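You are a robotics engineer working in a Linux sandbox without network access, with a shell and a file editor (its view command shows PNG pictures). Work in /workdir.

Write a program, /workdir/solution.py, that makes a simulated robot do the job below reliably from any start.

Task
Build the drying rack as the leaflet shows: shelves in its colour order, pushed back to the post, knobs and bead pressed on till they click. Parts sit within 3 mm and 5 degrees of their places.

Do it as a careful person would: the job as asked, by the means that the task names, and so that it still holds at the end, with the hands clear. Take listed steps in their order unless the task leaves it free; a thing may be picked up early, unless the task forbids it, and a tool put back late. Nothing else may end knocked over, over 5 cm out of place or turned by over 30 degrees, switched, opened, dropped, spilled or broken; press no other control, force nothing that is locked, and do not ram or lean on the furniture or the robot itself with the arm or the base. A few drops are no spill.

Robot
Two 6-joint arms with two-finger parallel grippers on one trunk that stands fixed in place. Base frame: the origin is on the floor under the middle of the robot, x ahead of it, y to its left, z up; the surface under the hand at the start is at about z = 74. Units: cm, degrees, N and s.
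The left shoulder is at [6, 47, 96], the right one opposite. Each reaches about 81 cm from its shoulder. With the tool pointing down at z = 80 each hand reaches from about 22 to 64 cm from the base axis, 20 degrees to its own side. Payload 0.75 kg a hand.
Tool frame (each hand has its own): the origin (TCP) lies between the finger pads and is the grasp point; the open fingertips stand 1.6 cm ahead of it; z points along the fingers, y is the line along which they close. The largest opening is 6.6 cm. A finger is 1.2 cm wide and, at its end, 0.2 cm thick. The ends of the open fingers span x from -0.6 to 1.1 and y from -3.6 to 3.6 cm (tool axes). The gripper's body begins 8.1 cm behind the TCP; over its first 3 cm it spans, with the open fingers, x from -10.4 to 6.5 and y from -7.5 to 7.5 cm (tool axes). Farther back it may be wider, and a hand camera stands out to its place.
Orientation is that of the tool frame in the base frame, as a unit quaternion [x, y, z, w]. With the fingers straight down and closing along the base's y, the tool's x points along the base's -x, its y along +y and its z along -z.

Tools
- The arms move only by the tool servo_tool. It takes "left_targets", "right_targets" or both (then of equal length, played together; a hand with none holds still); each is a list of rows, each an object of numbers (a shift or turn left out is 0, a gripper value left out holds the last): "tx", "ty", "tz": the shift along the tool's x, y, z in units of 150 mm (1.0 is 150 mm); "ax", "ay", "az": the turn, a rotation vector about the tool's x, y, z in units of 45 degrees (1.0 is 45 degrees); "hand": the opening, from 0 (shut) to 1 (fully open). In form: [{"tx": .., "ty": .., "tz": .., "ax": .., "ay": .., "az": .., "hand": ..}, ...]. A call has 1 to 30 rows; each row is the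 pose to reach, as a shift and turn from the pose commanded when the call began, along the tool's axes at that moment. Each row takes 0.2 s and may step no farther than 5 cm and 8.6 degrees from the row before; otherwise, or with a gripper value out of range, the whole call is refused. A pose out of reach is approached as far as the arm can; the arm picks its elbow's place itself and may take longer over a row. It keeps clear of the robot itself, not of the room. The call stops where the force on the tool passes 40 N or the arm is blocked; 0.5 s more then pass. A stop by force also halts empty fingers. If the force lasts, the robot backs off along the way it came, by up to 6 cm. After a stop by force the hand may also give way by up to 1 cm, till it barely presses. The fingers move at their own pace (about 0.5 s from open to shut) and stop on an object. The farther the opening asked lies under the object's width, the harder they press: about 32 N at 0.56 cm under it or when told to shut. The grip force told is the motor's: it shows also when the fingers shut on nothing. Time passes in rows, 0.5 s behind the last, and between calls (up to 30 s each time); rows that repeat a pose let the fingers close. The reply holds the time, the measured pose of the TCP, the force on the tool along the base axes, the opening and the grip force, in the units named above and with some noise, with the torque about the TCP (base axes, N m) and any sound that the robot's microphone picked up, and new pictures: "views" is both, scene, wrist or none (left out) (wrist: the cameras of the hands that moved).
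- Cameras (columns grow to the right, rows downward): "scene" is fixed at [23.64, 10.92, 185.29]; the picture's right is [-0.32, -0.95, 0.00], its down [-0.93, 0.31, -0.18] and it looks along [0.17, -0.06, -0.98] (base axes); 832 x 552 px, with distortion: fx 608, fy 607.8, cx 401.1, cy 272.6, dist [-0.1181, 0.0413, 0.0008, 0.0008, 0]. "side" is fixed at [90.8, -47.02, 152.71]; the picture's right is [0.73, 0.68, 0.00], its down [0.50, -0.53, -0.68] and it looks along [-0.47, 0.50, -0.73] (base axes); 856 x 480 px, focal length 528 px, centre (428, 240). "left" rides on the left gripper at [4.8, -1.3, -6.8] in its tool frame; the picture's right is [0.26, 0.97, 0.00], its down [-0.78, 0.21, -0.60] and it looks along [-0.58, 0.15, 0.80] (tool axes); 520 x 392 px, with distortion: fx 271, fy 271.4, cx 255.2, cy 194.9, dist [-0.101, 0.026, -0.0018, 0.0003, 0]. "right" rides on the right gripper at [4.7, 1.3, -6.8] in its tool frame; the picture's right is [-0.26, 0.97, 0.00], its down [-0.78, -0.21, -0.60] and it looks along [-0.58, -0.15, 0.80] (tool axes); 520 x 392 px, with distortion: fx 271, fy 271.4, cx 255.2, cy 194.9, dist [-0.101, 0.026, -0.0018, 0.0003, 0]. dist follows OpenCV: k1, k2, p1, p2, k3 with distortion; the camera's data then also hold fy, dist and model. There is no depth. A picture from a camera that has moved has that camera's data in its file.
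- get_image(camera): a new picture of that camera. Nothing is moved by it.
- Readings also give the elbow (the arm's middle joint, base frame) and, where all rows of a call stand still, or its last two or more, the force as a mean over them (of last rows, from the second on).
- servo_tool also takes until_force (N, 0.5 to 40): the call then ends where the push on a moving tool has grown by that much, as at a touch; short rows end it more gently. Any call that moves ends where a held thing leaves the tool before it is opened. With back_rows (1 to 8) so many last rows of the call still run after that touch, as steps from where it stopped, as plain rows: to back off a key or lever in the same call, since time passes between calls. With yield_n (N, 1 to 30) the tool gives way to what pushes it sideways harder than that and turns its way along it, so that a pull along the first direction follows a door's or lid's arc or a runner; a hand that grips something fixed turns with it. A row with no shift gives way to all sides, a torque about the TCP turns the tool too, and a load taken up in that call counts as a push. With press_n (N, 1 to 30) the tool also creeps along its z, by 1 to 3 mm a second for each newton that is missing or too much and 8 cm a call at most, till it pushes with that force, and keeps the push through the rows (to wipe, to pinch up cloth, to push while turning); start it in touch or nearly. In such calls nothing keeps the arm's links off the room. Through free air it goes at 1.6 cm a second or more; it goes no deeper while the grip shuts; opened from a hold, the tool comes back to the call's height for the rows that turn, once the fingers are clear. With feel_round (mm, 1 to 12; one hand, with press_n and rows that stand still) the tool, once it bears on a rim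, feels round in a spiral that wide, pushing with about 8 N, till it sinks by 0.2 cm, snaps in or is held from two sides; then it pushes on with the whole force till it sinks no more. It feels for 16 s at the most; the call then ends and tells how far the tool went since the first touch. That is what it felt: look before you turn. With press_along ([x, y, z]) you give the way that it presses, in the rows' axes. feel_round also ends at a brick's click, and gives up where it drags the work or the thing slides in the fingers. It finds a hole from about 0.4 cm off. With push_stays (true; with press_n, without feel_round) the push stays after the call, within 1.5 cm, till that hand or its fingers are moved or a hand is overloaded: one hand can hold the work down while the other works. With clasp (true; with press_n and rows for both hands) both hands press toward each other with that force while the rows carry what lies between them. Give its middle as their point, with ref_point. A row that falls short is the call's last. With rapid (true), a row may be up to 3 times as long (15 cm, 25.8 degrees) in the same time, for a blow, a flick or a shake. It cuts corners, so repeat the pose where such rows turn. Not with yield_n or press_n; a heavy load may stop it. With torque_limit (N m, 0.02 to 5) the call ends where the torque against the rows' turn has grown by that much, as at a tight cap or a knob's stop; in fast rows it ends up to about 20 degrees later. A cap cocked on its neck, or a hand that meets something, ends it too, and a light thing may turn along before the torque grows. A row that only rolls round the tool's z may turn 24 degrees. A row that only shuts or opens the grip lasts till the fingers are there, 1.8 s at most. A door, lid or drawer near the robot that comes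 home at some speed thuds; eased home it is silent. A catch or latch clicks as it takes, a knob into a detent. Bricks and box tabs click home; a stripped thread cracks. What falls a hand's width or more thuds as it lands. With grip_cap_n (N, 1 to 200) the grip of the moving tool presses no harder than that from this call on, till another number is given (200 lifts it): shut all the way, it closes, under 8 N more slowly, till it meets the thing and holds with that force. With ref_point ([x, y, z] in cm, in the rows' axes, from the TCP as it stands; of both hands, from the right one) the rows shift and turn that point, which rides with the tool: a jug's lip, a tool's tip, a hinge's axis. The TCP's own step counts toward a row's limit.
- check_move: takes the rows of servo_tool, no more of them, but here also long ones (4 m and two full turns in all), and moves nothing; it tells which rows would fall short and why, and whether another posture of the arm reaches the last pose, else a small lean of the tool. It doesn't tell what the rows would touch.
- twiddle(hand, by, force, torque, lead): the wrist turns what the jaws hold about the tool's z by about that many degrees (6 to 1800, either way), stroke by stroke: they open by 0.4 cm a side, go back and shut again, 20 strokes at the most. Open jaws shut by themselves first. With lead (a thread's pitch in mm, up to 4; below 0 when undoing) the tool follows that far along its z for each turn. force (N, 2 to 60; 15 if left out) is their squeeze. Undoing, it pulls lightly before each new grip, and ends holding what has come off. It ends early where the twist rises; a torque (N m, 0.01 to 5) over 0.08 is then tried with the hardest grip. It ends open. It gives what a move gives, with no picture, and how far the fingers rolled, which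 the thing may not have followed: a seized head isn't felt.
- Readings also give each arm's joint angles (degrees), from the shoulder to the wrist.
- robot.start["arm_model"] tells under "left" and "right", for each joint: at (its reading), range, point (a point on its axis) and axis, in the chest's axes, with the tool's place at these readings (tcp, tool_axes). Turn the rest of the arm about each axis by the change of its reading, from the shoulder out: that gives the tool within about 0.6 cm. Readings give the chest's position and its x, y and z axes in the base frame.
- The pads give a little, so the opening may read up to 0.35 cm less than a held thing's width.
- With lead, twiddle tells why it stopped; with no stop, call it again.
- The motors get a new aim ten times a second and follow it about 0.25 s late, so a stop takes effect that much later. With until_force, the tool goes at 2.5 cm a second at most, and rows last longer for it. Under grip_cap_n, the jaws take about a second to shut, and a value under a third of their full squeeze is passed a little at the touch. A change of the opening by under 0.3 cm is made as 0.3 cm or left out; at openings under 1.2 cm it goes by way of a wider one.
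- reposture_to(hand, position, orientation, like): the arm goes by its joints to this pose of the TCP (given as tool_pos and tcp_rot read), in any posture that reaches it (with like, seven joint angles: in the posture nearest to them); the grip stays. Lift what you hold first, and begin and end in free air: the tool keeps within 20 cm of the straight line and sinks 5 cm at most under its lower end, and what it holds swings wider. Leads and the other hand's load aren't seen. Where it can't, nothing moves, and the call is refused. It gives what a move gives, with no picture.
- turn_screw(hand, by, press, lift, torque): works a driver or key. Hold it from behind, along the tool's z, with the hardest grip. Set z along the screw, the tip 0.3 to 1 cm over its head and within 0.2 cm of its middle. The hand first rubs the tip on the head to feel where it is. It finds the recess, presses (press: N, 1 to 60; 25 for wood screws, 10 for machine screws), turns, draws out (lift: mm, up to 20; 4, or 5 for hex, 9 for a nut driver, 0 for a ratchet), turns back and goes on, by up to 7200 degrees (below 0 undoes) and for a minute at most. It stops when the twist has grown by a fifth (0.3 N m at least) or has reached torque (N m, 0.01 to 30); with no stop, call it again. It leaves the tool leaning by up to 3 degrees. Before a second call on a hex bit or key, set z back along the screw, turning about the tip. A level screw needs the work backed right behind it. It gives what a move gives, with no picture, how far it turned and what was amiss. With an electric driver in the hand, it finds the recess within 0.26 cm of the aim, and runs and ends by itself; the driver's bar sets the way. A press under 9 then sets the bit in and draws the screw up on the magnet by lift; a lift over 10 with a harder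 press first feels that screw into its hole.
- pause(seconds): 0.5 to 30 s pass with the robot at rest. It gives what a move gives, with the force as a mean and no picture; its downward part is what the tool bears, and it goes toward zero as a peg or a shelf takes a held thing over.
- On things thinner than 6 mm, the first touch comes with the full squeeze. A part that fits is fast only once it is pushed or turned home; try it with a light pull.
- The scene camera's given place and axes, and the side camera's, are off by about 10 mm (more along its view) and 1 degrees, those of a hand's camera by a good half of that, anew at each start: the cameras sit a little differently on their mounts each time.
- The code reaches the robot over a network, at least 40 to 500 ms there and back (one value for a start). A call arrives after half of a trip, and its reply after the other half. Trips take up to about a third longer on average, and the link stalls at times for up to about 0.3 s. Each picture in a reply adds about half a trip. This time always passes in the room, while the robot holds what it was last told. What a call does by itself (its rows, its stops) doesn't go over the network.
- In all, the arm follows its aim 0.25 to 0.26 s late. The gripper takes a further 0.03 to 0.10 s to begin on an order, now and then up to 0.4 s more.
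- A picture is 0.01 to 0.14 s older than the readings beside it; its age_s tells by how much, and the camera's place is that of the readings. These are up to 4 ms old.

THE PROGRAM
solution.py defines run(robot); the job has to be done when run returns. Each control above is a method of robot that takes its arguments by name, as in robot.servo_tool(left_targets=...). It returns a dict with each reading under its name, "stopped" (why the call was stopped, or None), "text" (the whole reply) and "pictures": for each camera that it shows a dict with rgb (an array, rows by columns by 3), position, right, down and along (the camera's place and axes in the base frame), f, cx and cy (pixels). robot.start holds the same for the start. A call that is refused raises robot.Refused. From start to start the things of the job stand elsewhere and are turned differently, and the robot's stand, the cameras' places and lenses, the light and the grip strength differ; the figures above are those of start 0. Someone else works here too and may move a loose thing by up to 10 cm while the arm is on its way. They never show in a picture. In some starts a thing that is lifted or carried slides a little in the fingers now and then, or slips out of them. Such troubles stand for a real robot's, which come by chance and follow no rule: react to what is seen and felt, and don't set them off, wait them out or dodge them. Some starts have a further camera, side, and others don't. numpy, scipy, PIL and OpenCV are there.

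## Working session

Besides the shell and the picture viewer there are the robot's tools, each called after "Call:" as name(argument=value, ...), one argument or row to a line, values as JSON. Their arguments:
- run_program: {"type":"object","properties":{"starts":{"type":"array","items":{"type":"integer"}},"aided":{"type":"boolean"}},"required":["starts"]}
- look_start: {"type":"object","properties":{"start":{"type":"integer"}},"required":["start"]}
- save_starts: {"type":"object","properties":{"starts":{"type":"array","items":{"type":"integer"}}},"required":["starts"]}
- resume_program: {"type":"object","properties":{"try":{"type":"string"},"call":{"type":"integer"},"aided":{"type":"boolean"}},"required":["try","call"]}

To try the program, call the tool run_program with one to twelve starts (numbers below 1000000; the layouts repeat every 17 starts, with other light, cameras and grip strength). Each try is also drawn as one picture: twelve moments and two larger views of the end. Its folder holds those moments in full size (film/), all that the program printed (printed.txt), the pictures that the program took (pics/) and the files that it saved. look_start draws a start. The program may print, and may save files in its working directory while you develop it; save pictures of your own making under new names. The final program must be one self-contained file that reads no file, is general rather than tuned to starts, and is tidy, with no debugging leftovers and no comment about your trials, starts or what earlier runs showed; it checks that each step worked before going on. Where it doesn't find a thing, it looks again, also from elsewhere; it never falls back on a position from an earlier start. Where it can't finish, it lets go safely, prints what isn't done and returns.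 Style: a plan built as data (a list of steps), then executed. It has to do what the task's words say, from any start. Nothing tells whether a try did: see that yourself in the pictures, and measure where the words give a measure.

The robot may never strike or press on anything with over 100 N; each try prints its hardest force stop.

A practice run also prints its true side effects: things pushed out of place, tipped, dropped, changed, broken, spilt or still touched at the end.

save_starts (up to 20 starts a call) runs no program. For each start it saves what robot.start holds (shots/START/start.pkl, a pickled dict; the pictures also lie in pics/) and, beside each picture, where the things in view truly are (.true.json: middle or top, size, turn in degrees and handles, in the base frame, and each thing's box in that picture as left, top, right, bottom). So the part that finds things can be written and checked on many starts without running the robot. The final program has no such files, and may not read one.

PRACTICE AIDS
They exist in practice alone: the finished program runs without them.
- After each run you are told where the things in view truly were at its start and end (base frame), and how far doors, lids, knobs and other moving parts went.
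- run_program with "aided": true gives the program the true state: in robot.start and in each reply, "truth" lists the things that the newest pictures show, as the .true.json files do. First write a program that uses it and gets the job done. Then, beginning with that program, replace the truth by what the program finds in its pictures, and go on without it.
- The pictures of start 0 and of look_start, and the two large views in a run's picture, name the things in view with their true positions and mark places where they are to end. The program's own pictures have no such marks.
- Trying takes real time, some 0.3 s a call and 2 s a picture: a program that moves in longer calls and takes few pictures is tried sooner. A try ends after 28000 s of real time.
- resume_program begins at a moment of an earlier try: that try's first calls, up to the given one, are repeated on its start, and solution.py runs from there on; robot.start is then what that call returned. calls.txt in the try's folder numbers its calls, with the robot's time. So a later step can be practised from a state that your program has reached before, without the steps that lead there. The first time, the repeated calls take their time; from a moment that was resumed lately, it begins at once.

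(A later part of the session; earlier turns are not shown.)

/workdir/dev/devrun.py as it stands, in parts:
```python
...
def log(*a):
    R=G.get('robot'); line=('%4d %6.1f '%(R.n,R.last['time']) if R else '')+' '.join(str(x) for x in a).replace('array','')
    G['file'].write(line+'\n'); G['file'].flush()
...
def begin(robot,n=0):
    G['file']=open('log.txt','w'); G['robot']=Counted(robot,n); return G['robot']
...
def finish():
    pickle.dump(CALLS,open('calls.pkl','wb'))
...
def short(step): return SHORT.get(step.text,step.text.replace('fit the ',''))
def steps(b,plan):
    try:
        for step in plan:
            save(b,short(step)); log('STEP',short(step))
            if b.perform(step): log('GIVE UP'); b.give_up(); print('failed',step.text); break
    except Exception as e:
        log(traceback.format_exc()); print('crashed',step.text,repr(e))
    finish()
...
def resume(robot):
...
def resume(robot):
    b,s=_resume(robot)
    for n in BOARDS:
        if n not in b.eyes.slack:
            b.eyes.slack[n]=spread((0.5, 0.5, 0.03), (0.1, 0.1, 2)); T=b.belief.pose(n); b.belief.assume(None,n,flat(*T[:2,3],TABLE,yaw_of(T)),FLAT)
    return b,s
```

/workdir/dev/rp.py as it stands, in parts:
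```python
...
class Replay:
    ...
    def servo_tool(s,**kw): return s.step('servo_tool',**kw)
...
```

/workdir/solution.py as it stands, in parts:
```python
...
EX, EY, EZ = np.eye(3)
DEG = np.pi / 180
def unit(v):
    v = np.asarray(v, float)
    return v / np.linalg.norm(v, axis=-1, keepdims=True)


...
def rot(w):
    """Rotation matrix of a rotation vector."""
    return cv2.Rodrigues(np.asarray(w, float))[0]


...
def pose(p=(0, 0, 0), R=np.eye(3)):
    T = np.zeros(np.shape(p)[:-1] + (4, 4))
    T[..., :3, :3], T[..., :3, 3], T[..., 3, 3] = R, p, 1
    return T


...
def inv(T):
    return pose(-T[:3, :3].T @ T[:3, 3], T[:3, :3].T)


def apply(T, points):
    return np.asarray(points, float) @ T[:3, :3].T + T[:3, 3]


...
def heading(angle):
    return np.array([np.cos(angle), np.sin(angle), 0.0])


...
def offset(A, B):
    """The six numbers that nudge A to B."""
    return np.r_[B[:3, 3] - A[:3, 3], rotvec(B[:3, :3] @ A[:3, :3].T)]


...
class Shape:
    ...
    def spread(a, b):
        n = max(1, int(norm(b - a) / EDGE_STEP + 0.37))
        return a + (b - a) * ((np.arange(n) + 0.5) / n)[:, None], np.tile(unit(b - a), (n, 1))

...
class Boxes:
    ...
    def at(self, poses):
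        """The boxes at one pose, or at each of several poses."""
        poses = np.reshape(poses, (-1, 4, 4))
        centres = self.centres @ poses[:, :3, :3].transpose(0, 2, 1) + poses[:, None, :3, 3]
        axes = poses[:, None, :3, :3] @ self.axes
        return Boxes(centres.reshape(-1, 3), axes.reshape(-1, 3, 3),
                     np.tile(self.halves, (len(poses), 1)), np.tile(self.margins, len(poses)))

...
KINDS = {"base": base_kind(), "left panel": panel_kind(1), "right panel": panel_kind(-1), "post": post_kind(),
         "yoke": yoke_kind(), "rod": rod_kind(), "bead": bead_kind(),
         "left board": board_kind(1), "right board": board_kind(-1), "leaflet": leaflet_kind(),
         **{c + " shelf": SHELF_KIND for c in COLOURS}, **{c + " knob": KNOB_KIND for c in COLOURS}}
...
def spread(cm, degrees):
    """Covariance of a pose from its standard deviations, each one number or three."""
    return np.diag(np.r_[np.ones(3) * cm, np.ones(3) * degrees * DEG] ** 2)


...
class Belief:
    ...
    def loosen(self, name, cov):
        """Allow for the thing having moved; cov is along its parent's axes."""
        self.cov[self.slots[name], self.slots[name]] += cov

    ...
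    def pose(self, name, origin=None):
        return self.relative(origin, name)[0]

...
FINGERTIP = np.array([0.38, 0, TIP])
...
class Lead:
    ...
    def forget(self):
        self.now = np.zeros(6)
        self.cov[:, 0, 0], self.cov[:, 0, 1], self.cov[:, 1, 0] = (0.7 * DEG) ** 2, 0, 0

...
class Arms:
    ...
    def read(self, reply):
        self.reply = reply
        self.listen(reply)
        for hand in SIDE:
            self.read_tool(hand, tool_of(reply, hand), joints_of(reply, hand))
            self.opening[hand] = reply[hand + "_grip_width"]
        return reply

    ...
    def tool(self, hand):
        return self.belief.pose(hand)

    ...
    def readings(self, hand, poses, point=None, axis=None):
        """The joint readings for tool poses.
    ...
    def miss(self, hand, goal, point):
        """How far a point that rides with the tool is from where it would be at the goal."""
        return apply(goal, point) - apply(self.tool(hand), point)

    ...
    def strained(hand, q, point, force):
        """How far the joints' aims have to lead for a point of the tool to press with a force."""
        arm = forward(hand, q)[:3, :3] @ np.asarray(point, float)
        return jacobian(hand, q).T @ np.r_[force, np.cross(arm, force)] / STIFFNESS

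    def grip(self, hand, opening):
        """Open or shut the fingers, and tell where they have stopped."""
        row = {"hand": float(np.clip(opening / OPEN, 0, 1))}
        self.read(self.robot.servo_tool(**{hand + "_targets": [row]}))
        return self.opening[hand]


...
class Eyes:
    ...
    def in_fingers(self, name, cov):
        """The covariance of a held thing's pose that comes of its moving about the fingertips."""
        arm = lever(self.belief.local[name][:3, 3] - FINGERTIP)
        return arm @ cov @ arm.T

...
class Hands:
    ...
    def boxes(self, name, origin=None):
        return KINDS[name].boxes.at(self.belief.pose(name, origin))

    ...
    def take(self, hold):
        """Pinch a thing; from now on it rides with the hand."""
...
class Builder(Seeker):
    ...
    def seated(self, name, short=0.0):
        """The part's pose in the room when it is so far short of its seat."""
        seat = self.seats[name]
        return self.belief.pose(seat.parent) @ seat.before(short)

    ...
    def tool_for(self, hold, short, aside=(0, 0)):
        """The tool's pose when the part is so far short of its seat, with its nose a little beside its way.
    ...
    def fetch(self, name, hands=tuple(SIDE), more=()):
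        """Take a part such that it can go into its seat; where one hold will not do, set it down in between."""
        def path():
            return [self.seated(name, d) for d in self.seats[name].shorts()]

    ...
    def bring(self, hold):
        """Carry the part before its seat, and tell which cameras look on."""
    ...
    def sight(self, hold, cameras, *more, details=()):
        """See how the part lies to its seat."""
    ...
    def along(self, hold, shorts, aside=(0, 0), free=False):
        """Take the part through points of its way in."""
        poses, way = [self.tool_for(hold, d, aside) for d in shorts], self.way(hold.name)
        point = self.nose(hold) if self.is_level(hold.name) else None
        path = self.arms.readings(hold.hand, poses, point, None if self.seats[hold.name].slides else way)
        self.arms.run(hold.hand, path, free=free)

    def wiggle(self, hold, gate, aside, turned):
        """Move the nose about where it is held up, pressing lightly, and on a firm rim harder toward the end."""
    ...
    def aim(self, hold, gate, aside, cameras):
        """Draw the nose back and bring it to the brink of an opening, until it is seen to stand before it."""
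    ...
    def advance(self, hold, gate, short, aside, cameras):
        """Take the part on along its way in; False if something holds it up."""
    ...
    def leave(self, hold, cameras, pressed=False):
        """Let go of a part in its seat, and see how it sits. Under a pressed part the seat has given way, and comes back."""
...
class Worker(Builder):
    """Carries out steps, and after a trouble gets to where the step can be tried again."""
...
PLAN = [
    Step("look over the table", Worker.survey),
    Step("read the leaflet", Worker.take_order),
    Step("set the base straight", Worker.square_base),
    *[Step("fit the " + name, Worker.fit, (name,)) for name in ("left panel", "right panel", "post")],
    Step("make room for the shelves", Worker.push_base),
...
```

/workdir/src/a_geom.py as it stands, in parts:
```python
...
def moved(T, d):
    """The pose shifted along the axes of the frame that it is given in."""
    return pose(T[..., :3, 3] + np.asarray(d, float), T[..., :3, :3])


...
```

```bash
cd /workdir/dev; cat y2.py; cat mk.py; cat lib.py; cat ../src/f_belief.py | sed -n 1,155p
```

```text
from devrun import *
def run(robot):
    b,step=resume(robot); steps(b,PLAN[[short(s) for s in PLAN].index(step):])
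"""Join the sources and the logging harness into one file."""
import glob,re,ast,sys
parts=[open('/workdir/src/_head.py').read()]+[open(f).read() for f in sorted(glob.glob('/workdir/src/[a-y]_*.py'))]
s="import sys,types,os,pickle,traceback\n__name__='lib'; lib=sys.modules['lib']=types.ModuleType('lib')\n"+'\n\n\n'.join(p.strip('\n') for p in parts)+'\n'
d=open('/workdir/dev/devrun.py').read()
cut=lambda a,b:d[d.index(a):d.index(b)]
s+='\nnp.set_printoptions(precision=2,suppress=True,linewidth=200)\nlib.__dict__.update(globals())\n'+cut('class Counted','lib.trace=trace')+cut('def save(','def load(')+cut('def finish','def find_ck')
s+='def run(robot):\n    steps(Worker(begin(robot)),PLAN%s)\n'%(sys.argv[1] if len(sys.argv)>1 else '')
ast.parse(s); open('/workdir/solution.py','w').write(s); print(len(s.split('\n')),'lines')
import glob,os
_here='/workdir/src'
for _f in ['_head.py']+sorted(os.path.basename(f) for f in glob.glob(_here+'/[a-y]_*.py')):
    exec(compile(open(_here+'/'+_f).read(),_here+'/'+_f,'exec'),globals())
import pickle,json,sys,time
np.set_printoptions(precision=2,suppress=True,linewidth=200)
# ------------------------------------------------------------ what is where


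def spread(cm, degrees):
    """Covariance of a pose from its standard deviations, each one number or three."""
    return np.diag(np.r_[np.ones(3) * cm, np.ones(3) * degrees * DEG] ** 2)


def twice(R):
    return np.kron(np.eye(2), R)


def lever(arm):
    """How the nudge of a frame shows at a point that rides with it, so far from its origin."""
    L = np.eye(6)
    L[:3, 3:] = -skew(arm)
    return L


class Belief:
    """A Kalman filter over the errors of both arms and the poses of cameras and things.

    Each camera and thing is a frame whose pose is kept relative to its parent: the room (None),
    a hand or another thing.
    """

    JOINT_ERRORS = np.array([1.0, 1.3, 1.5, 1.8, 2.0, 1.8, 0.4]) * DEG
    BUILD_ERRORS = np.r_[[0.1] * 3, [0.3 * DEG] * 2, [0.2] * 3]
    DRIFT = np.r_[[0.06] * 3, [0.17 * DEG] * 3]

    def __init__(self):
        self.cov = np.zeros((0, 0))
        self.slots, self.local, self.parent, self.errors, self.joints, self.seen_from = {}, {}, {}, {}, {}, {}
        for hand in SIDE:
            sigma = np.r_[self.JOINT_ERRORS, self.BUILD_ERRORS, self.DRIFT]
            self.errors[hand] = np.zeros(len(sigma))
            self.reserve(hand, np.diag(sigma ** 2))

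    def reserve(self, name, cov):
        if name not in self.slots:
            self.slots[name] = slice(len(self.cov), len(self.cov) + len(cov))
            self.cov = np.pad(self.cov, (0, len(cov)))
        slot = self.slots[name]
        self.cov[slot], self.cov[:, slot] = 0, 0
        self.cov[slot, slot] = cov

    def put(self, name, T, cov, parent=None):
        self.reserve(name, cov)
        self.local[name], self.parent[name] = T, parent
        self.seen_from[name] = {}

    def loosen(self, name, cov):
        """Allow for the thing having moved; cov is along its parent's axes."""
        self.cov[self.slots[name], self.slots[name]] += cov

    def fade(self, slot, kept, cov):
        """Let passing errors, whose covariance in the long run is cov, keep only a share of what they were."""
        self.cov[slot] *= kept
        self.cov[:, slot] *= kept
        self.cov[slot, slot] += cov * (1 - kept * kept)

    def arm_moved(self, hand, q):
        """Take new joint readings; what the model of the errors leaves out fades with the way gone."""
        if hand in self.joints:
            kept = math.exp(-(norm((q - self.joints[hand]) * [1.5, 1.5, 1, 0.6, 0.8, 0.5]) / 0.9))
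            stop = self.slots[hand].stop
            self.errors[hand][-6:] *= kept
            self.fade(slice(stop - 6, stop), kept, np.diag(self.DRIFT ** 2))
        self.joints[hand] = q

    def likeness(self, name, camera, cov):
        """The frame in which a camera sees a thing: a little off, by cov, and much alike from one place."""
        key, eye = name + " to the " + camera, self.pose(camera, name)[:3, 3]
        places = self.seen_from.setdefault(name, {})
        if camera not in places:
            self.put(key, np.eye(4), cov, name)
        kept = math.exp(-4 * norm(eye - places.get(camera, eye)) / norm(eye))
        self.fade(self.slots[key], kept, cov)
        self.local[key], places[camera] = blend(np.eye(4), self.local[key], kept), eye
        return key

    def error_terms(self, hand, q):
        """How the errors turn the joints, and how the rest of them nudge the tool."""
        by_joint = np.c_[np.eye(6), np.eye(6)[2] * (math.sin(q[1] + q[2]) * 2 - 1.5)]
        T, rest = forward(hand, q), np.zeros((6, 14))
        rest[:3, :3], rest[3:, 3:5], rest[:3, 5:8], rest[:, 8:] = T[:3, :3], T[:3, :2], np.eye(3), np.eye(6)
        return by_joint, rest

    def reading_for(self, hand, T, near):
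        """The joint readings at which the tool truly is at T, or None if it cannot get there."""
        by_joint, rest = self.error_terms(hand, near)
        errors = self.errors[hand]
        q = inverse(hand, nudge(T, -rest @ errors[7:]), near)
        return None if q is None else q - by_joint @ errors[:7]

    def world(self, name):
        """The pose of a frame in the room, and its change with each number of the filter."""
        J = np.zeros((6, len(self.cov)))
        if name is None:
            return np.eye(4), J
        if name in SIDE:
            by_joint, rest = self.error_terms(name, self.joints[name])
            q = self.joints[name] + by_joint @ self.errors[name][:7]
            J[:, self.slots[name]] = np.c_[jacobian(name, q) @ by_joint, rest]
            return nudge(forward(name, q), rest @ self.errors[name][7:]), J
        P, J = self.world(self.parent[name])
        T = P @ self.local[name]
        J = lever(T[:3, 3] - P[:3, 3]) @ J
        J[:, self.slots[name]] += twice(P[:3, :3])
        return T, J

    def relative(self, origin, name):
        (A, JA), (B, JB) = self.world(origin), self.world(name)
        return inv(A) @ B, twice(A[:3, :3].T) @ (JB - lever(B[:3, 3] - A[:3, 3]) @ JA)

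    def pose(self, name, origin=None):
        return self.relative(origin, name)[0]

    def doubt(self, name, origin=None):
        J = self.relative(origin, name)[1]
        return J @ self.cov @ J.T

    def attach(self, name, parent):
        """From now on the thing rides with another parent."""
        T, J = self.relative(parent, name)
        self.cov[self.slots[name]] = J @ self.cov
        self.cov[:, self.slots[name]] = self.cov @ J.T
        self.local[name], self.parent[name] = T, parent

    def learn(self, origin, name, information, pull):
        """Take a measurement of a relative pose: pull is its information times its offset from the belief."""
        J = self.relative(origin, name)[1]
        link = J @ self.cov
        gain = link.T @ np.linalg.inv(np.eye(6) + information @ link @ J.T)
        self.cov -= gain @ information @ link
        self.cov = (self.cov + self.cov.T) / 2
        change = gain @ pull
        for key, slot in self.slots.items():
            if key in SIDE:
                self.errors[key] += change[slot]
            else:
                self.local[key] = nudge(self.local[key], change[slot])

    def assume(self, origin, name, T, cov):
        """Take it that the thing lies at T, as nearly as cov tells."""
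        information = np.linalg.inv(cov)
        self.learn(origin, name, information, information @ offset(self.pose(name, origin), T))

    def rides(self, name, other):
        """Whether the frame is the other one or rides with it."""
        return name == other or (name in self.parent and self.rides(self.parent[name], other))

    def holder(self, name):
        """The hand that the thing rides with, if any."""
        return next((hand for hand in SIDE if self.rides(name, hand)), None)
```

```bash
cd /workdir/dev; cat > x6.py <<'E'
from devrun import *
def axes(b,h):
    y=unit(b.arms.tool(h.hand)[:3,1]*[1,1,0]); return np.cross(y,EZ),y
def foot(b,h):
    e=-b.arms.miss(h.hand,b.tool_for(h,b.short(h)),b.nose(h)); return np.array(axes(b,h))@e
def pivot(b,h): return offset(inv(h.take@h.grip.tool),b.belief.local[h.name])[4]/DEG
def poses_of(b,h,short,aside,offs,leans):
    A=np.array(axes(b,h)); middle=b.tool_for(h,short,aside); f=apply(middle,b.nose(h))
    leans=np.zeros((len(offs),2)) if leans is None else leans
    return [pose(f+np.array(o)@A,rot(np.cross(EZ,np.array(l)@A)*DEG))@pose(-f)@middle for o,l in zip(offs,leans)]
def sweep(b,h,aside,offs,newtons,leans=None,short=None):
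    nose=b.nose(h); path=b.arms.readings(h.hand,poses_of(b,h,b.short(h) if short is None else short,aside,offs,leans),nose,-EZ)
    b.arms.run(h.hand,path+np.outer(np.ones(len(path))*newtons,b.arms.strained(h.hand,path[0],nose,-EZ)),free=False)
def spiral(radii,step=0.95,t=0): return np.array([r*heading(step*k+t)[:2] for k,r in enumerate(radii)])
def trial(b,h,cams,kind,rng):
    gate=b.seats['post'].gates[0]; aside=rng.normal(0,0.03,2); t=rng.uniform(0,6.3); n=0; info=''
    b.aim(h,gate,aside,cams); p0=pivot(b,h); f0=foot(b,h)
    if kind.startswith('tilt'):
        d=np.array([0,rng.choice([-1,1])]) if kind=='tiltY' else np.array([1,0])
        for shorts,free in ((np.linspace(b.short(h),2.7,8),True),(np.linspace(2.7,1.5,6)[1:],False)):
            ks=np.linspace(0,1,9)[1:] if free else np.ones(5)
            b.arms.run(h.hand,b.arms.readings(h.hand,[poses_of(b,h,s,aside,[-0.25*d*k],[10*d*k])[0] for s,k in zip(shorts,ks)]),free=free)
        k=np.arange(26); offs=np.outer(np.interp(k,[0,9,20,25],[-0.25,0.4,0.3,0]),d)+np.outer(0.15*np.sin(k*np.pi/2)*(k<24),d[::-1])
        f1=foot(b,h); s1=b.short(h)
        sweep(b,h,aside,offs,2.2,np.outer(np.interp(k,[0,9,23],[10,10,0]),d))
    else:
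        b.along(h,np.linspace(b.short(h),1.4,6)[1:],aside)
        if b.short(h)>2.0: b.along(h,np.linspace(b.short(h),1.4,6)[1:],aside)
        f1=foot(b,h); s1=b.short(h)
        if s1<1.58: kind='land'
        elif kind=='old': b.wiggle(h,gate,aside,t)
        elif kind=='wide': sweep(b,h,aside,spiral(np.r_[np.linspace(0.15,0.55,19),np.linspace(0.5,0,7)],t=t),1.6)
        elif kind=='light': sweep(b,h,aside,spiral(np.r_[np.linspace(0.1,0.4,19),np.linspace(0.36,0,7)],t=t),np.r_[[0.6]*23,1.2,1.8,1.8])
        elif kind=='zig':
            k=np.arange(26); sweep(b,h,aside,np.c_[np.interp(k,[0,3,22,25],[0,0.3,-0.25,0]),0.45*np.sin(k*np.pi/3)*(k<25)],1.4)
        elif kind=='rock':
            sweep(b,h,aside,np.zeros((26,2)),2.0,spiral(np.interp(np.arange(26),[0,4,20,25],[0.5,3.5,3.5,0]),0.6,t))
        elif kind=='feel':
            T=b.arms.tool(h.hand); r=b.arms.robot.servo_tool(**{h.hand+'_targets':[{},{},{}]},press_n=4,feel_round=5,press_along=[float(v) for v in -T[2,:3]])
            b.arms.read(r); b.arms.lead[h.hand].forget()
        elif kind.startswith('peck'):
            nose=b.nose(h)
            for n in range(1,9):
                a=aside+0.06*math.sqrt(n)*heading(2.4*n+t)[:2]; top=b.short(h)
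                def go(shorts,free):
                    b.arms.run(h.hand,b.arms.readings(h.hand,[b.tool_for(h,s,a) for s in shorts],nose if kind=='peckL' else None,-EZ),free=free)
                go(top+np.array([0.3,0.6,0.5,0.4]),True); info+=' |%.2f %s'%(b.short(h),foot(b,h))
                go(np.linspace(b.short(h),top-0.4,4)[1:],False); info+=' %.2f %s'%(b.short(h),foot(b,h))
                if b.short(h)<min(1.62,s1-0.2): break
    s2=b.short(h)
    if s2<1.72: b.along(h,np.linspace(s2,1.0,4)[1:],aside)
    b.belief.loosen('post',b.eyes.in_fingers('post',spread((0.03,0.005,0.03),(0.1,0.8,0.1)))); b.sight(h,cams)
    log('RESULT',kind,int(b.short(h)<1.45),n,'%.2f %.2f %.2f'%(s1,s2,b.short(h)),'%.1f'%(pivot(b,h)-p0),f0,f1,foot(b,h),info)
    return b.short(h)<1.45
KINDSX=['old','wide','light','zig','rock','feel','peckL','peckS','tiltY','tiltX']
def experiment(b,rounds):
    rng=np.random.default_rng(int(time.time()*1000)%100000); h=None
    for kind in [k for r in range(rounds) for k in rng.permutation(KINDSX)]:
        try:
            if h is None:
                more=[KINDS[n].boxes.at(b.seated(n)) for n in ('left panel','right panel')]
                h=b.fetch('post',more=more); cams=b.bring(h)
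            inside=trial(b,h,cams,str(kind),rng)
            if inside and (abs(pivot(b,h))>4 or abs(apply(inv(b.belief.local['post']),FINGERTIP)[2]-apply(h.grip.tool,FINGERTIP)[2])>0.5):
                b.advance(h,b.seats['post'].gates[0],0.1,(0,0),cams); b.leave(h,cams); h=None
        except Trouble as e:
            log('TROUBLE',kind,e)
            if 'post' not in b.holds or b.arms.opening[b.holds['post'].hand]<0.5: break
def run(robot):
    if robot.start['time']>1: b,step=resume(robot); rounds=1
    else: b=Worker(begin(robot)); steps(b,PLAN[:3]); rounds=5
    try: experiment(b,rounds)
    except Exception: log(traceback.format_exc()); print('crashed')
    finish()
E
cp ../solution.py ../sol_041.py; printf "import sys; sys.path.insert(0,'/workdir/dev')\nfrom x6 import run\n" > ../solution.py; ls ../runs/041_start83/*.pkl
```

```text
../runs/041_start83/calls.pkl
../runs/041_start83/ck_000_survey.pkl
../runs/041_start83/ck_009_leaflet.pkl
../runs/041_start83/ck_010_base.pkl
../runs/041_start83/ck_038_left_panel.pkl
../runs/041_start83/ck_072_right_panel.pkl
../runs/041_start83/ck_100_post.pkl
```

Call:
resume_program(
  try="041_start83",
  call=38,
)

```text
start 83: the program ran to its end; ended at 350 s after 169 calls; force stops 0; side effects: dry post is still touched; picture: runs/042_start83/film.png
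truly, at the start (base frame, cm): rack base middle [49.6, -3.4, 75.0], turned -90.0 degrees; side panel middle [49.0, 38.1, 85.4], turned -90.0 degrees; side panel middle [49.0, -44.1, 85.4], turned 90.0 degrees; stop post middle [45.5, 14.5, 82.1], turned -90.0 degrees; yoke middle [51.8, -30.0, 76.0], turned -90.0 degrees; handle rod middle [52.1, 22.9, 76.1], turned 0.0 degrees; slatted shelf middle [32.2, 18.7, 75.5], turned -90.0 degrees; slatted shelf middle [32.2, -39.3, 75.5], turned -90.0 degrees; slatted shelf middle [31.0, 40.8, 75.5], turned 169.0 degrees; slatted shelf middle [32.2, -24.7, 75.5], turned -90.0 degrees; end bead middle [45.2, -20.5, 75.7], turned -180.0 degrees; shelf knob middle [46.1, 18.3, 75.5], turned 1.0 degrees; shelf knob middle [34.8, -12.9, 74.9], turned -35.0 degrees; shelf knob middle [58.1, 26.3, 74.9], turned 79.0 degrees; shelf knob middle [45.0, -36.0, 75.5], turned 90.0 degrees; rack board middle [39.0, -32.0, 75.1], turned -90.0 degrees
truly, at the end (base frame, cm): rack base middle [41.1, -1.7, 75.0], turned -91.0 degrees; side panel middle [49.0, 38.1, 85.4], turned -90.0 degrees; side panel middle [49.0, -44.1, 85.4], turned 90.0 degrees; stop post middle [46.7, -2.4, 83.5], turned -12.0 degrees; yoke middle [51.8, -30.0, 76.0], turned -90.0 degrees; handle rod middle [52.1, 22.9, 76.1], turned 0.0 degrees; slatted shelf middle [32.2, 18.7, 75.5], turned -90.0 degrees; slatted shelf middle [32.2, -39.3, 75.5], turned -90.0 degrees; slatted shelf middle [31.0, 40.8, 75.5], turned 169.0 degrees; slatted shelf middle [32.2, -24.7, 75.5], turned -90.0 degrees; end bead middle [45.2, -20.5, 75.7], turned -180.0 degrees; shelf knob middle [46.1, 18.3, 75.5], turned 1.0 degrees; shelf knob middle [34.8, -12.9, 74.9], turned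 -35.0 degrees; shelf knob middle [58.1, 26.3, 74.9], turned 79.0 degrees; shelf knob middle [45.0, -36.0, 75.5], turned 90.0 degrees; rack board middle [39.0, 26.0, 75.1], turned -90.0 degrees
```

```bash
cd /workdir; grep "RESULT\|TROUBLE\| ! \|choice\|Error" runs/042_start83/log.txt | sed 's/  */ /g; s/\[ /[/g; s/ \]/]/g' | cut -c1-420
```

```text
 38 89.6 note choice post left cost 3.8 grip 7 stops 2
 59 115.2 RESULT land 1 0 0.75 0.75 1.01 0.0 [0. -0.08] [-0.17 0.1] [0.05 0.05] 
 67 129.0 RESULT light 0 0 1.73 1.70 1.78 4.6 [0.13 -0.14] [0.43 0.09] [-0.47 0.41] 
 75 142.8 RESULT old 0 0 1.72 1.68 1.71 2.7 [-0.23 0.01] [0.37 0.12] [-0.1 -0.01] 
 83 156.2 RESULT rock 0 0 1.96 1.64 1.61 3.4 [-0.04 -0.05] [0.12 0.14] [-0.37 0.04] 
 94 174.2 RESULT tiltY 0 0 2.00 2.07 2.13 -0.5 [0.15 -0.16] [0.09 0.35] [0.17 -0.08] 
 103 190.2 RESULT tiltX 1 0 1.48 0.49 0.87 -0.3 [0.09 0.13] [-0.19 -0.01] [0.06 0.03] 
 110 195.9 note choice post right cost 1.9 grip 5 stops 2
 145 251.7 RESULT peckL 0 8 1.74 1.71 1.77 5.1 [0.19 0.09] [0.07 -0.07] [-0.91 -0.22] |1.83 [-0.11 0.02] 1.74 [0.32 -0.01] |2.48 [0.05 -0.1] 1.95 [0.43 -0.09] |2.41 [-0.11 -0.19] 1.76 [-0.07 -0.22] |2.89 [0.2 -0.23] 1.77 [0.35 -0.08] |2.33 [0.03 -0.41] 1.76 [0.41 -0.3] |2.32 [-0.01 -0.09] 1.73 [0.1 -0.11] |2.43 [0.27 -0.14] 1.72 [0.49 -0.01] |2.48 [0.1 -0.26] 1.71 [0.28 -0.31]
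 153 265.9 RESULT zig 0 0 1.72 1.67 1.68 1.3 [-0.07 0.18] [0.55 -0.06] [0.24 0.14] 
 161 279.5 RESULT wide 1 0 1.66 1.31 1.00 -0.0 [0.12 -0.13] [0.09 -0.] [-0. 0.02] 
 169 287.9 note choice post right cost 1.7 grip 5 stops 2
 207 349.9 RESULT peckS 0 8 1.68 1.45 1.77 10.0 [0.01 0.19] [0.31 -0.04] [-1.79 -0.02] |1.68 [-0.23 0.07] 1.63 [0.41 -0.13] |1.65 [0.03 0.14] 1.61 [0.42 0.06] |1.64 [-0.09 0.05] 1.62 [0.05 -0.13] |1.60 [-0.07 0.21] 1.60 [0.23 0.11] |2.27 [0.03 -0.01] 1.54 [0.1 0.12] |1.77 [-0.18 -0.15] 1.56 [0.15 -0.2] |1.71 [-0.15 0.31] 1.50 [0.46 0.15] |1.93 [0.05 -0.12] 1.45 [0.38 -0.13]
```

```bash
cd /workdir/dev; python - <<'E'
s=open('x6.py').read()
a=s.index('def poses_of'); z=s.index('KINDSX=')
s=s[:a]+'''def poses_of(b,h,middle,offs,leans):
    A=np.array(axes(b,h)); f=apply(middle,b.nose(h))
    leans=np.zeros((len(offs),2)) if leans is None else leans
    return [pose(f+np.array(o)@A,rot(np.cross(EZ,np.array(l)@A)*DEG))@pose(-f)@middle for o,l in zip(offs,leans)]
def sweep(b,h,middle,offs,newtons,leans=None):
    nose=b.nose(h); path=b.arms.readings(h.hand,poses_of(b,h,middle,offs,leans),nose,-EZ)
    b.arms.run(h.hand,path+np.outer(np.ones(len(path))*newtons,b.arms.strained(h.hand,path[0],nose,-EZ)),free=False)
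def spiral(radii,step=0.95,t=0): return np.array([r*heading(step*k+t)[:2] for k,r in enumerate(radii)])
def resight(b,h,cams):
    b.belief.loosen('post',b.eyes.in_fingers('post',spread((0.03,0.005,0.03),(0.1,2,0.1)))); b.sight(h,cams)
def trial(b,h,cams,kind,rng):
    gate=b.seats['post'].gates[0]; aside=rng.normal(0,0.03,2); t=rng.uniform(0,6.3); n=0; info=''
    b.aim(h,gate,aside,cams); p0=pivot(b,h); f0=foot(b,h)
    if kind.startswith('tilt'):
        lean=abs(int(kind[4:])); d=np.array([np.sign(int(kind[4:])),0])
        for shorts,free in ((np.linspace(b.short(h),2.7,8),True),(np.linspace(2.7,1.5,6)[1:],False)):
            ks=np.linspace(0,1,9)[1:] if free else np.ones(5)
            b.arms.run(h.hand,b.arms.readings(h.hand,[poses_of(b,h,b.tool_for(h,s,aside),[-0.2*d*k],[lean*d*k])[0] for s,k in zip(shorts,ks)]),free=free)
        k=np.arange(26); offs=np.outer(np.interp(k,[0,11,20,25],[-0.1,0.6,0.5,0.2]),d)+np.outer(0.35*np.sin(k*np.pi/2.5)*np.interp(k,[12,24],[1,0]),d[::-1])
        f1=foot(b,h); s1=b.short(h)
        sweep(b,h,b.tool_for(h,min(s1,1.8),aside),offs,2.0,np.outer(np.interp(k,[0,11,23],[lean,lean,0]),d))
    else:
        if kind.startswith('soft'):
            b.arms.run(h.hand,b.arms.readings(h.hand,[b.tool_for(h,s,aside) for s in np.linspace(b.short(h),1.7,8)[1:]],b.nose(h),-EZ),free=False)
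        else:
            b.along(h,np.linspace(b.short(h),1.4,6)[1:],aside)
            if b.short(h)>2.0: b.along(h,np.linspace(b.short(h),1.4,6)[1:],aside)
        f1=foot(b,h); s1=b.short(h); here=moved(b.arms.tool(h.hand),-EZ*max(0,s1-1.9))
        if s1<1.5: kind=kind[:4]+'land'
        elif kind=='hardsight': resight(b,h,cams); info='seen %s %.1f'%(foot(b,h),pivot(b,h)-p0); b.wiggle(h,gate,aside,t)
        elif kind=='softsight':
            resight(b,h,cams); info='seen %s %.1f'%(foot(b,h),pivot(b,h)-p0)
            sweep(b,h,b.tool_for(h,min(b.short(h),1.9),aside),spiral(np.r_[np.linspace(0.15,0.5,19),np.linspace(0.45,0,7)],t=t),1.6)
        elif kind[4:]=='wide': sweep(b,h,here,spiral(np.r_[np.linspace(0.15,0.55,19),np.linspace(0.5,0,7)],t=t),1.6)
        elif kind[4:]=='small': sweep(b,h,here,spiral(np.r_[np.linspace(0.08,0.3,22),np.linspace(0.25,0,4)],t=t),np.linspace(1,2.5,26))
        elif kind[4:]=='zig':
            k=np.arange(26); sweep(b,h,here,np.c_[np.interp(k,[0,7,20,25],[0,0.35,-0.35,0]),0.45*np.sin(k*np.pi/2.5)*(k<25)],1.6)
        elif kind[4:]=='feel':
            T=b.arms.tool(h.hand); r=b.arms.robot.servo_tool(**{h.hand+'_targets':[{'tx':0.0}]*3},press_n=4,feel_round=5,press_along=[float(v) for v in -T[2,:3]])
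            b.arms.read(r); b.arms.lead[h.hand].forget()
    s2=b.short(h); resight(b,h,cams)
    if 1.35<b.short(h)<1.7:
        b.along(h,np.linspace(b.short(h),1.0,4)[1:],aside); resight(b,h,cams)
    log('RESULT',kind,int(b.short(h)<1.35),n,'%.2f %.2f %.2f'%(s1,s2,b.short(h)),'%.1f'%(pivot(b,h)-p0),f0,f1,foot(b,h),info)
    return b.short(h)<1.35
'''+s[z:]
s=s.replace("KINDSX=['old','wide','light','zig','rock','feel','peckL','peckS','tiltY','tiltX']","KINDSX=['hardsight','hardwide','softwide','softsmall','softzig','softsight','softfeel','tilt+10','tilt+5','tilt-6']")
s=s.replace("except Trouble as e:\n            log('TROUBLE',kind,e)","except (Trouble,b.arms.robot.Refused) as e:\n            log('TROUBLE',kind,e)").replace('rounds=5','rounds=4')
open('x6.py','w').write(s)
E
python -c "import x6"
```

```text
(no output)
```

Call:
run_program(
  starts=[64,67,74,75,77,81,82,83],
)

```text
start 64: the program ran to its end; ended at 257 s after 154 calls; force stops 0; side effects: dry post is still touched; picture: runs/043_start64/film.png
truly, at the start (base frame, cm): rack base middle [50.4, -1.1, 75.0], turned -80.0 degrees; side panel middle [54.0, 38.1, 85.4], turned -90.0 degrees; side panel middle [54.0, -44.1, 85.4], turned 90.0 degrees; stop post middle [50.5, 14.5, 82.1], turned -90.0 degrees; yoke middle [56.8, -30.0, 76.0], turned -90.0 degrees; handle rod middle [57.1, 22.9, 76.1], turned 0.0 degrees; slatted shelf middle [37.2, 18.7, 75.5], turned -90.0 degrees; slatted shelf middle [36.1, -47.6, 75.5], turned 164.0 degrees; slatted shelf middle [36.7, 37.4, 75.5], turned -10.0 degrees; slatted shelf middle [37.5, -21.4, 75.5], turned 96.0 degrees; end bead middle [50.1, -20.5, 75.7], turned -180.0 degrees; shelf knob middle [58.7, 34.6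, 75.5], turned -99.0 degrees; shelf knob middle [49.3, -25.0, 75.5], turned -65.0 degrees; shelf knob middle [51.6, 33.8, 75.5], turned -142.0 degrees; shelf knob middle [48.4, -37.5, 75.5], turned -13.0 degrees; rack board middle [44.0, -32.0, 75.1], turned -90.0 degrees
truly, at the end (base frame, cm): rack base middle [39.8, -0.8, 75.0], turned -82.0 degrees; side panel middle [54.0, 38.1, 85.4], turned -90.0 degrees; side panel middle [54.0, -44.1, 85.4], turned 90.0 degrees; stop post middle [45.5, 0.1, 84.1], turned -157.0 degrees; yoke middle [56.8, -30.0, 76.0], turned -90.0 degrees; handle rod middle [57.1, 22.9, 76.1], turned 0.0 degrees; slatted shelf middle [37.2, 18.7, 75.5], turned -90.0 degrees; slatted shelf middle [36.1, -47.6, 75.5], turned 164.0 degrees; slatted shelf middle [36.7, 37.4, 75.5], turned -10.0 degrees; slatted shelf middle [37.5, -21.4, 75.5], turned 96.0 degrees; end bead middle [50.1, -20.5, 75.7], turned -180.0 degrees; shelf knob middle [58.7, 34.6, 75.5], turned -99.0 degrees; shelf knob middle [49.3, -25.0, 75.5], turned -65.0 degrees; shelf knob middle [51.6, 33.8, 75.5], turned -141.0 degrees; shelf knob middle [48.4, -37.5, 75.5], turned -13.0 degrees; leaflet middle [73.3, -4.7, 87.3], turned -86.0 degrees

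start 67: the program ran to its end; ended at 374 s after 227 calls; force stops 0; side effects: none; picture: runs/043_start67/film.png
truly, at the start (base frame, cm): rack base middle [44.8, -3.0, 75.0], turned -174.0 degrees; side panel middle [54.0, 38.1, 85.4], turned -90.0 degrees; side panel middle [54.2, -43.7, 85.4], turned 91.0 degrees; stop post middle [50.5, 14.5, 82.1], turned -90.0 degrees; yoke middle [56.8, -29.5, 76.0], turned -89.0 degrees; handle rod middle [57.1, 22.9, 76.1], turned 0.0 degrees; slatted shelf middle [37.8, 17.5, 75.5], turned 57.0 degrees; slatted shelf middle [38.1, -43.8, 75.5], turned -159.0 degrees; slatted shelf middle [38.3, 35.4, 75.5], turned -93.0 degrees; slatted shelf middle [37.1, -24.5, 75.5], turned -89.0 degrees; end bead middle [50.0, -20.1, 75.7], turned -179.0 degrees; shelf knob middle [63.2, 13.3, 74.9], turned 30.0 degrees; shelf knob middle [58.5, -18.5, 75.5], turned 19.0 degrees; shelf knob middle [63.3, 33.7, 74.9], turned -82.0 degrees; shelf knob middle [50.1, -38.3, 75.5], turned 144.0 degrees; rack board middle [44.0, 26.0, 75.1], turned -90.0 degrees
truly, at the end (base frame, cm): rack base middle [41.6, -1.2, 75.0], turned -90.0 degrees; side panel middle [54.0, 38.1, 85.4], turned -90.0 degrees; side panel middle [54.2, -43.7, 85.4], turned 91.0 degrees; stop post middle [43.3, -7.6, 76.6], turned -32.0 degrees; yoke middle [56.8, -29.5, 76.0], turned -89.0 degrees; handle rod middle [57.1, 22.9, 76.1], turned 0.0 degrees; slatted shelf middle [37.8, 17.5, 75.5], turned 57.0 degrees; slatted shelf middle [38.1, -43.8, 75.5], turned -159.0 degrees; slatted shelf middle [38.3, 35.4, 75.5], turned -93.0 degrees; slatted shelf middle [37.1, -24.5, 75.5], turned -89.0 degrees; end bead middle [50.0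, -20.1, 75.7], turned -179.0 degrees; shelf knob middle [63.2, 13.3, 74.9], turned 30.0 degrees; shelf knob middle [58.5, -18.5, 75.5], turned 19.0 degrees; shelf knob middle [63.3, 33.7, 74.9], turned -82.0 degrees; shelf knob middle [50.1, -38.3, 75.5], turned 144.0 degrees; rack board middle [44.0, 26.0, 75.1], turned -90.0 degrees
set the base straight: the base is not where it was

start 74: the program ran to its end; ended at 903 s after 555 calls; force stops 0; side effects: dry post is still touched; picture: runs/043_start74/film.png
truly, at the start (base frame, cm): rack base middle [49.5, -9.5, 75.0], turned 179.0 degrees; side panel middle [54.0, 33.1, 85.4], turned -90.0 degrees; side panel middle [54.0, -49.1, 85.4], turned 90.0 degrees; stop post middle [50.5, 9.5, 82.1], turned -90.0 degrees; yoke middle [56.8, -35.0, 76.0], turned -90.0 degrees; handle rod middle [57.1, 17.9, 76.1], turned 0.0 degrees; slatted shelf middle [34.4, 12.6, 75.5], turned -171.0 degrees; slatted shelf middle [39.9, -53.1, 75.5], turned 176.0 degrees; slatted shelf middle [37.0, 34.0, 75.5], turned -166.0 degrees; slatted shelf middle [37.2, -29.7, 75.5], turned -90.0 degrees; end bead middle [50.2, -25.5, 75.7], turned -180.0 degrees; shelf knob middle [53.1, 21.9, 75.5], turned -84.0 degrees; shelf knob middle [34.6, -17.9, 74.9], turned 59.0 degrees; shelf knob middle [61.6, 18.5, 75.2], turned -117.0 degrees; shelf knob middle [48.4, -37.0, 75.5], turned 33.0 degrees; yellow t-shirt middle [59.0, 52.0, 77.2], its own corners (two of the hem, then the upper outer ends) [[59.5, 44.1, 74.1], [58.7, 51.3, 74.1], [68.9, 56.9, 74.1], [51.4, 46.6, 74.1]], the middle of its top edge [61.3, 60.4, 74.5], 20% lying open
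truly, at the end (base frame, cm): rack base middle [38.7, -4.7, 75.0], turned -92.0 degrees; side panel middle [54.0, 33.1, 85.4], turned -90.0 degrees; side panel middle [54.0, -49.1, 85.4], turned 90.0 degrees; stop post middle [44.4, -4.9, 82.8], turned 122.0 degrees; yoke middle [56.8, -35.0, 76.0], turned -90.0 degrees; handle rod middle [57.1, 17.9, 76.1], turned 0.0 degrees; slatted shelf middle [37.7, 14.1, 75.5], turned 90.0 degrees; slatted shelf middle [39.9, -53.1, 75.5], turned 176.0 degrees; slatted shelf middle [37.0, 34.0, 75.5], turned -166.0 degrees; slatted shelf middle [37.2, -29.7, 75.5], turned -90.0 degrees; end bead middle [50.2, -25.5, 75.7], turned -180.0 degrees; shelf knob middle [53.1, 21.9, 75.5], turned -84.0 degrees; shelf knob middle [34.6, -17.9, 74.9], turned 59.0 degrees; shelf knob middle [61.6, 18.5, 75.2], turned -117.0 degrees; shelf knob middle [48.4, -37.0, 75.5], turned 33.0 degrees; rack board middle [44.0, 21.0, 75.1], turned -90.0 degrees

start 75: the program ran to its end; ended at 305 s after 179 calls; force stops 0; side effects: none; picture: runs/043_start75/film.png
truly, at the start (base frame, cm): rack base middle [54.6, -2.6, 75.0], turned -92.0 degrees; side panel middle [54.6, 39.6, 85.4], turned -88.0 degrees; side panel middle [54.0, -44.1, 85.4], turned 90.0 degrees; stop post middle [52.0, 15.9, 82.1], turned -88.0 degrees; yoke middle [56.8, -30.0, 76.0], turned -90.0 degrees; handle rod middle [58.2, 24.5, 76.1], turned 2.0 degrees; slatted shelf middle [35.2, 14.3, 75.5], turned -3.0 degrees; slatted shelf middle [38.8, -42.9, 75.5], turned -157.0 degrees; slatted shelf middle [38.6, 34.7, 75.5], turned 148.0 degrees; slatted shelf middle [37.2, -24.7, 75.5], turned -90.0 degrees; end bead middle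 [50.2, -20.5, 75.7], turned -180.0 degrees; shelf knob middle [52.6, 27.7, 75.5], turned -98.0 degrees; shelf knob middle [50.3, -15.9, 75.2], turned -6.0 degrees; shelf knob middle [58.6, 36.2, 75.5], turned -66.0 degrees; shelf knob middle [50.0, -36.0, 75.5], turned 90.0 degrees; rack board middle [44.0, -32.0, 75.1], turned -90.0 degrees
truly, at the end (base frame, cm): rack base middle [39.9, 0.7, 75.0], turned -91.0 degrees; side panel middle [54.6, 39.6, 85.4], turned -88.0 degrees; side panel middle [54.0, -44.1, 85.4], turned 90.0 degrees; stop post middle [45.5, -6.8, 76.6], turned -173.0 degrees; yoke middle [56.8, -30.0, 76.0], turned -90.0 degrees; handle rod middle [58.2, 24.5, 76.1], turned 2.0 degrees; slatted shelf middle [42.8, 19.7, 75.5], turned -45.0 degrees; slatted shelf middle [38.8, -42.9, 75.5], turned -157.0 degrees; slatted shelf middle [38.5, 34.7, 75.5], turned 148.0 degrees; slatted shelf middle [37.2, -24.7, 75.5], turned -90.0 degrees; end bead middle [50.2, -20.5, 75.7], turned -180.0 degrees; shelf knob middle [52.5, 27.7, 75.5], turned -98.0 degrees; shelf knob middle [50.3, -15.9, 75.2], turned -6.0 degrees; shelf knob middle [58.6, 36.2, 75.5], turned -66.0 degrees; shelf knob middle [50.0, -36.0, 75.5], turned 90.0 degrees; rack board middle [45.1, 27.2, 75.1], turned -88.0 degrees

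start 77: the program ran to its end; ended at 425 s after 223 calls; force stops 0; side effects: none; picture: runs/043_start77/film.png
truly, at the start (base frame, cm): rack base middle [41.2, -5.2, 75.0], turned 16.0 degrees; side panel middle [49.0, 38.1, 85.4], turned -90.0 degrees; side panel middle [49.0, -44.1, 85.4], turned 90.0 degrees; stop post middle [45.5, 14.5, 82.1], turned -90.0 degrees; yoke middle [51.8, -30.0, 76.0], turned -90.0 degrees; handle rod middle [52.1, 22.9, 76.1], turned 0.0 degrees; slatted shelf middle [32.2, 18.7, 75.5], turned -90.0 degrees; slatted shelf middle [31.5, -40.8, 75.5], turned -166.0 degrees; slatted shelf middle [31.5, 39.2, 75.5], turned -159.0 degrees; slatted shelf middle [32.2, -24.7, 75.5], turned -90.0 degrees; end bead middle [45.1, -20.5, 75.7], turned -180.0 degrees; shelf knob middle [48.1, 29.5, 75.5], turned 117.0 degrees; shelf knob middle [43.1, -27.6, 75.5], turned -152.0 degrees; shelf knob middle [56.3, 12.9, 75.2], turned -53.0 degrees; shelf knob middle [43.1, -48.7, 74.9], turned -56.0 degrees; rack board middle [39.0, 26.0, 75.1], turned -90.0 degrees
truly, at the end (base frame, cm): rack base middle [39.3, -1.0, 75.0], turned -78.0 degrees; side panel middle [49.0, 38.1, 85.4], turned -90.0 degrees; side panel middle [49.0, -44.1, 85.4], turned 90.0 degrees; stop post middle [44.8, 0.1, 81.7], turned -177.0 degrees; yoke middle [51.8, -30.0, 76.0], turned -90.0 degrees; handle rod middle [52.1, 22.9, 76.1], turned 0.0 degrees; slatted shelf middle [32.2, 18.7, 75.5], turned -90.0 degrees; slatted shelf middle [31.5, -40.8, 75.5], turned -166.0 degrees; slatted shelf middle [31.5, 39.2, 75.5], turned -159.0 degrees; slatted shelf middle [32.2, -24.7, 75.5], turned -90.0 degrees; end bead middle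 [45.1, -20.5, 75.7], turned -180.0 degrees; shelf knob middle [48.1, 29.5, 75.5], turned 117.0 degrees; shelf knob middle [43.1, -27.6, 75.5], turned -152.0 degrees; shelf knob middle [56.3, 12.9, 75.2], turned -53.0 degrees; shelf knob middle [43.1, -48.7, 74.9], turned -56.0 degrees; rack board middle [39.0, 26.0, 75.1], turned -90.0 degrees

start 81: the program ran to its end; ended at 236 s after 126 calls; force stops 0; side effects: dry post is still touched; picture: runs/043_start81/film.png
truly, at the start (base frame, cm): rack base middle [50.4, -1.1, 75.0], turned -80.0 degrees; side panel middle [54.0, 38.1, 85.4], turned -90.0 degrees; side panel middle [54.0, -44.1, 85.4], turned 90.0 degrees; stop post middle [50.5, 14.5, 82.1], turned -90.0 degrees; yoke middle [56.8, -30.0, 76.0], turned -90.0 degrees; handle rod middle [57.1, 22.9, 76.1], turned 0.0 degrees; slatted shelf middle [37.2, 18.7, 75.5], turned -90.0 degrees; slatted shelf middle [36.1, -47.6, 75.5], turned 164.0 degrees; slatted shelf middle [36.7, 37.4, 75.5], turned -10.0 degrees; slatted shelf middle [37.5, -21.3, 75.5], turned 96.0 degrees; end bead middle [50.2, -20.5, 75.7], turned -180.0 degrees; shelf knob middle [58.7, 34.6, 75.5], turned -99.0 degrees; shelf knob middle [49.3, -25.0, 75.5], turned -65.0 degrees; shelf knob middle [51.6, 33.8, 75.5], turned -141.0 degrees; shelf knob middle [48.4, -37.5, 75.5], turned -13.0 degrees; rack board middle [44.0, 26.0, 75.1], turned -90.0 degrees
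truly, at the end (base frame, cm): rack base middle [40.1, -0.5, 75.0], turned -81.0 degrees; side panel middle [54.0, 38.1, 85.4], turned -90.0 degrees; side panel middle [54.0, -44.1, 85.4], turned 90.0 degrees; stop post middle [46.1, 0.1, 84.1], turned -157.0 degrees; yoke middle [56.8, -30.0, 76.0], turned -90.0 degrees; handle rod middle [57.1, 22.9, 76.1], turned 0.0 degrees; slatted shelf middle [37.2, 18.7, 75.5], turned -90.0 degrees; slatted shelf middle [36.1, -47.6, 75.5], turned 164.0 degrees; slatted shelf middle [36.7, 37.4, 75.5], turned -10.0 degrees; slatted shelf middle [37.5, -21.3, 75.5], turned 96.0 degrees; end bead middle [50.2, -20.5, 75.7], turned -180.0 degrees; shelf knob middle [58.7, 34.6, 75.5], turned -99.0 degrees; shelf knob middle [49.3, -25.0, 75.5], turned -65.0 degrees; shelf knob middle [51.6, 33.8, 75.5], turned -141.0 degrees; shelf knob middle [48.4, -37.5, 75.5], turned -13.0 degrees; leaflet middle [73.3, -4.6, 87.3], turned -86.0 degrees
set the base straight: the base is not where it was

start 82: the program ran to its end; ended at 837 s after 511 calls; force stops 0; side effects: none; picture: runs/043_start82/film.png
truly, at the start (base frame, cm): rack base middle [45.8, -9.8, 75.0], turned 0.0 degrees; side panel middle [49.0, 33.1, 85.4], turned -90.0 degrees; side panel middle [49.0, -49.1, 85.4], turned 90.0 degrees; stop post middle [45.5, 9.5, 82.1], turned -90.0 degrees; yoke middle [51.8, -35.0, 76.0], turned -90.0 degrees; handle rod middle [52.1, 17.9, 76.1], turned 0.0 degrees; slatted shelf middle [32.2, 13.7, 75.5], turned -90.0 degrees; slatted shelf middle [28.8, -41.7, 75.5], turned 175.0 degrees; slatted shelf middle [34.6, 35.9, 75.6], turned -16.0 degrees; slatted shelf middle [29.1, -18.8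, 75.4], turned -179.0 degrees; end bead middle [45.1, -25.5, 75.7], turned -180.0 degrees; shelf knob middle [66.1, 19.4, 74.9], turned 2.0 degrees; shelf knob middle [39.7, -29.3, 75.5], turned 130.0 degrees; shelf knob middle [71.7, 21.1, 74.9], turned 59.0 degrees; shelf knob middle [40.8, -53.1, 74.9], turned -37.0 degrees; rack board middle [39.0, 21.0, 75.1], turned -90.0 degrees
truly, at the end (base frame, cm): rack base middle [44.7, -6.2, 75.0], turned -112.0 degrees; side panel middle [49.0, 33.1, 85.4], turned -90.0 degrees; side panel middle [49.0, -49.1, 85.4], turned 90.0 degrees; stop post middle [49.9, -8.3, 81.7], turned 12.0 degrees; yoke middle [51.8, -35.0, 76.0], turned -90.0 degrees; handle rod middle [52.1, 17.9, 76.1], turned 0.0 degrees; slatted shelf middle [32.2, 13.7, 75.5], turned -90.0 degrees; slatted shelf middle [28.8, -41.7, 75.5], turned 175.0 degrees; slatted shelf middle [34.6, 35.9, 75.6], turned -16.0 degrees; slatted shelf middle [28.9, -18.7, 75.4], turned -177.0 degrees; end bead middle [45.1, -25.5, 75.7], turned -180.0 degrees; shelf knob middle [66.1, 19.4, 74.9], turned 2.0 degrees; shelf knob middle [39.7, -29.3, 75.5], turned 130.0 degrees; shelf knob middle [71.7, 21.1, 74.9], turned 59.0 degrees; shelf knob middle [40.8, -53.1, 74.9], turned -37.0 degrees; rack board middle [39.0, 21.0, 75.1], turned -90.0 degrees

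start 83: the program ran to its end; ended at 797 s after 519 calls; force stops 0; side effects: dry post is still touched; picture: runs/043_start83/film.png
truly, at the start (base frame, cm): rack base middle [49.6, -3.4, 75.0], turned -90.0 degrees; side panel middle [49.0, 38.1, 85.4], turned -90.0 degrees; side panel middle [49.0, -44.1, 85.4], turned 90.0 degrees; stop post middle [45.5, 14.5, 82.1], turned -90.0 degrees; yoke middle [51.8, -30.0, 76.0], turned -90.0 degrees; handle rod middle [52.1, 22.9, 76.1], turned 0.0 degrees; slatted shelf middle [32.2, 18.7, 75.5], turned -90.0 degrees; slatted shelf middle [32.2, -39.3, 75.5], turned -90.0 degrees; slatted shelf middle [31.0, 40.8, 75.5], turned 169.0 degrees; slatted shelf middle [32.2, -24.7, 75.5], turned -90.0 degrees; end bead middle [45.2, -20.5, 75.7], turned -180.0 degrees; shelf knob middle [46.1, 18.3, 75.5], turned 1.0 degrees; shelf knob middle [34.8, -12.9, 74.9], turned -35.0 degrees; shelf knob middle [58.1, 26.3, 74.9], turned 79.0 degrees; shelf knob middle [45.0, -36.0, 75.5], turned 90.0 degrees; rack board middle [39.0, -32.0, 75.1], turned -90.0 degrees
truly, at the end (base frame, cm): rack base middle [41.0, -1.9, 75.0], turned -91.0 degrees; side panel middle [49.0, 38.1, 85.4], turned -90.0 degrees; side panel middle [49.0, -44.1, 85.4], turned 90.0 degrees; stop post middle [46.6, -1.5, 83.4], turned -172.0 degrees; yoke middle [51.8, -30.0, 76.0], turned -90.0 degrees; handle rod middle [52.1, 22.9, 76.1], turned 0.0 degrees; slatted shelf middle [32.2, 18.7, 75.5], turned -90.0 degrees; slatted shelf middle [32.2, -39.3, 75.5], turned -90.0 degrees; slatted shelf middle [31.0, 40.8, 75.5], turned 169.0 degrees; slatted shelf middle [32.2, -24.7, 75.5], turned -90.0 degrees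; end bead middle [45.2, -20.5, 75.7], turned -180.0 degrees; shelf knob middle [46.1, 18.3, 75.5], turned 1.0 degrees; shelf knob middle [34.8, -12.9, 74.9], turned -35.0 degrees; shelf knob middle [58.1, 26.3, 74.9], turned 79.0 degrees; shelf knob middle [45.0, -36.0, 75.5], turned 90.0 degrees; rack board middle [39.0, 26.0, 75.1], turned -90.0 degrees
```

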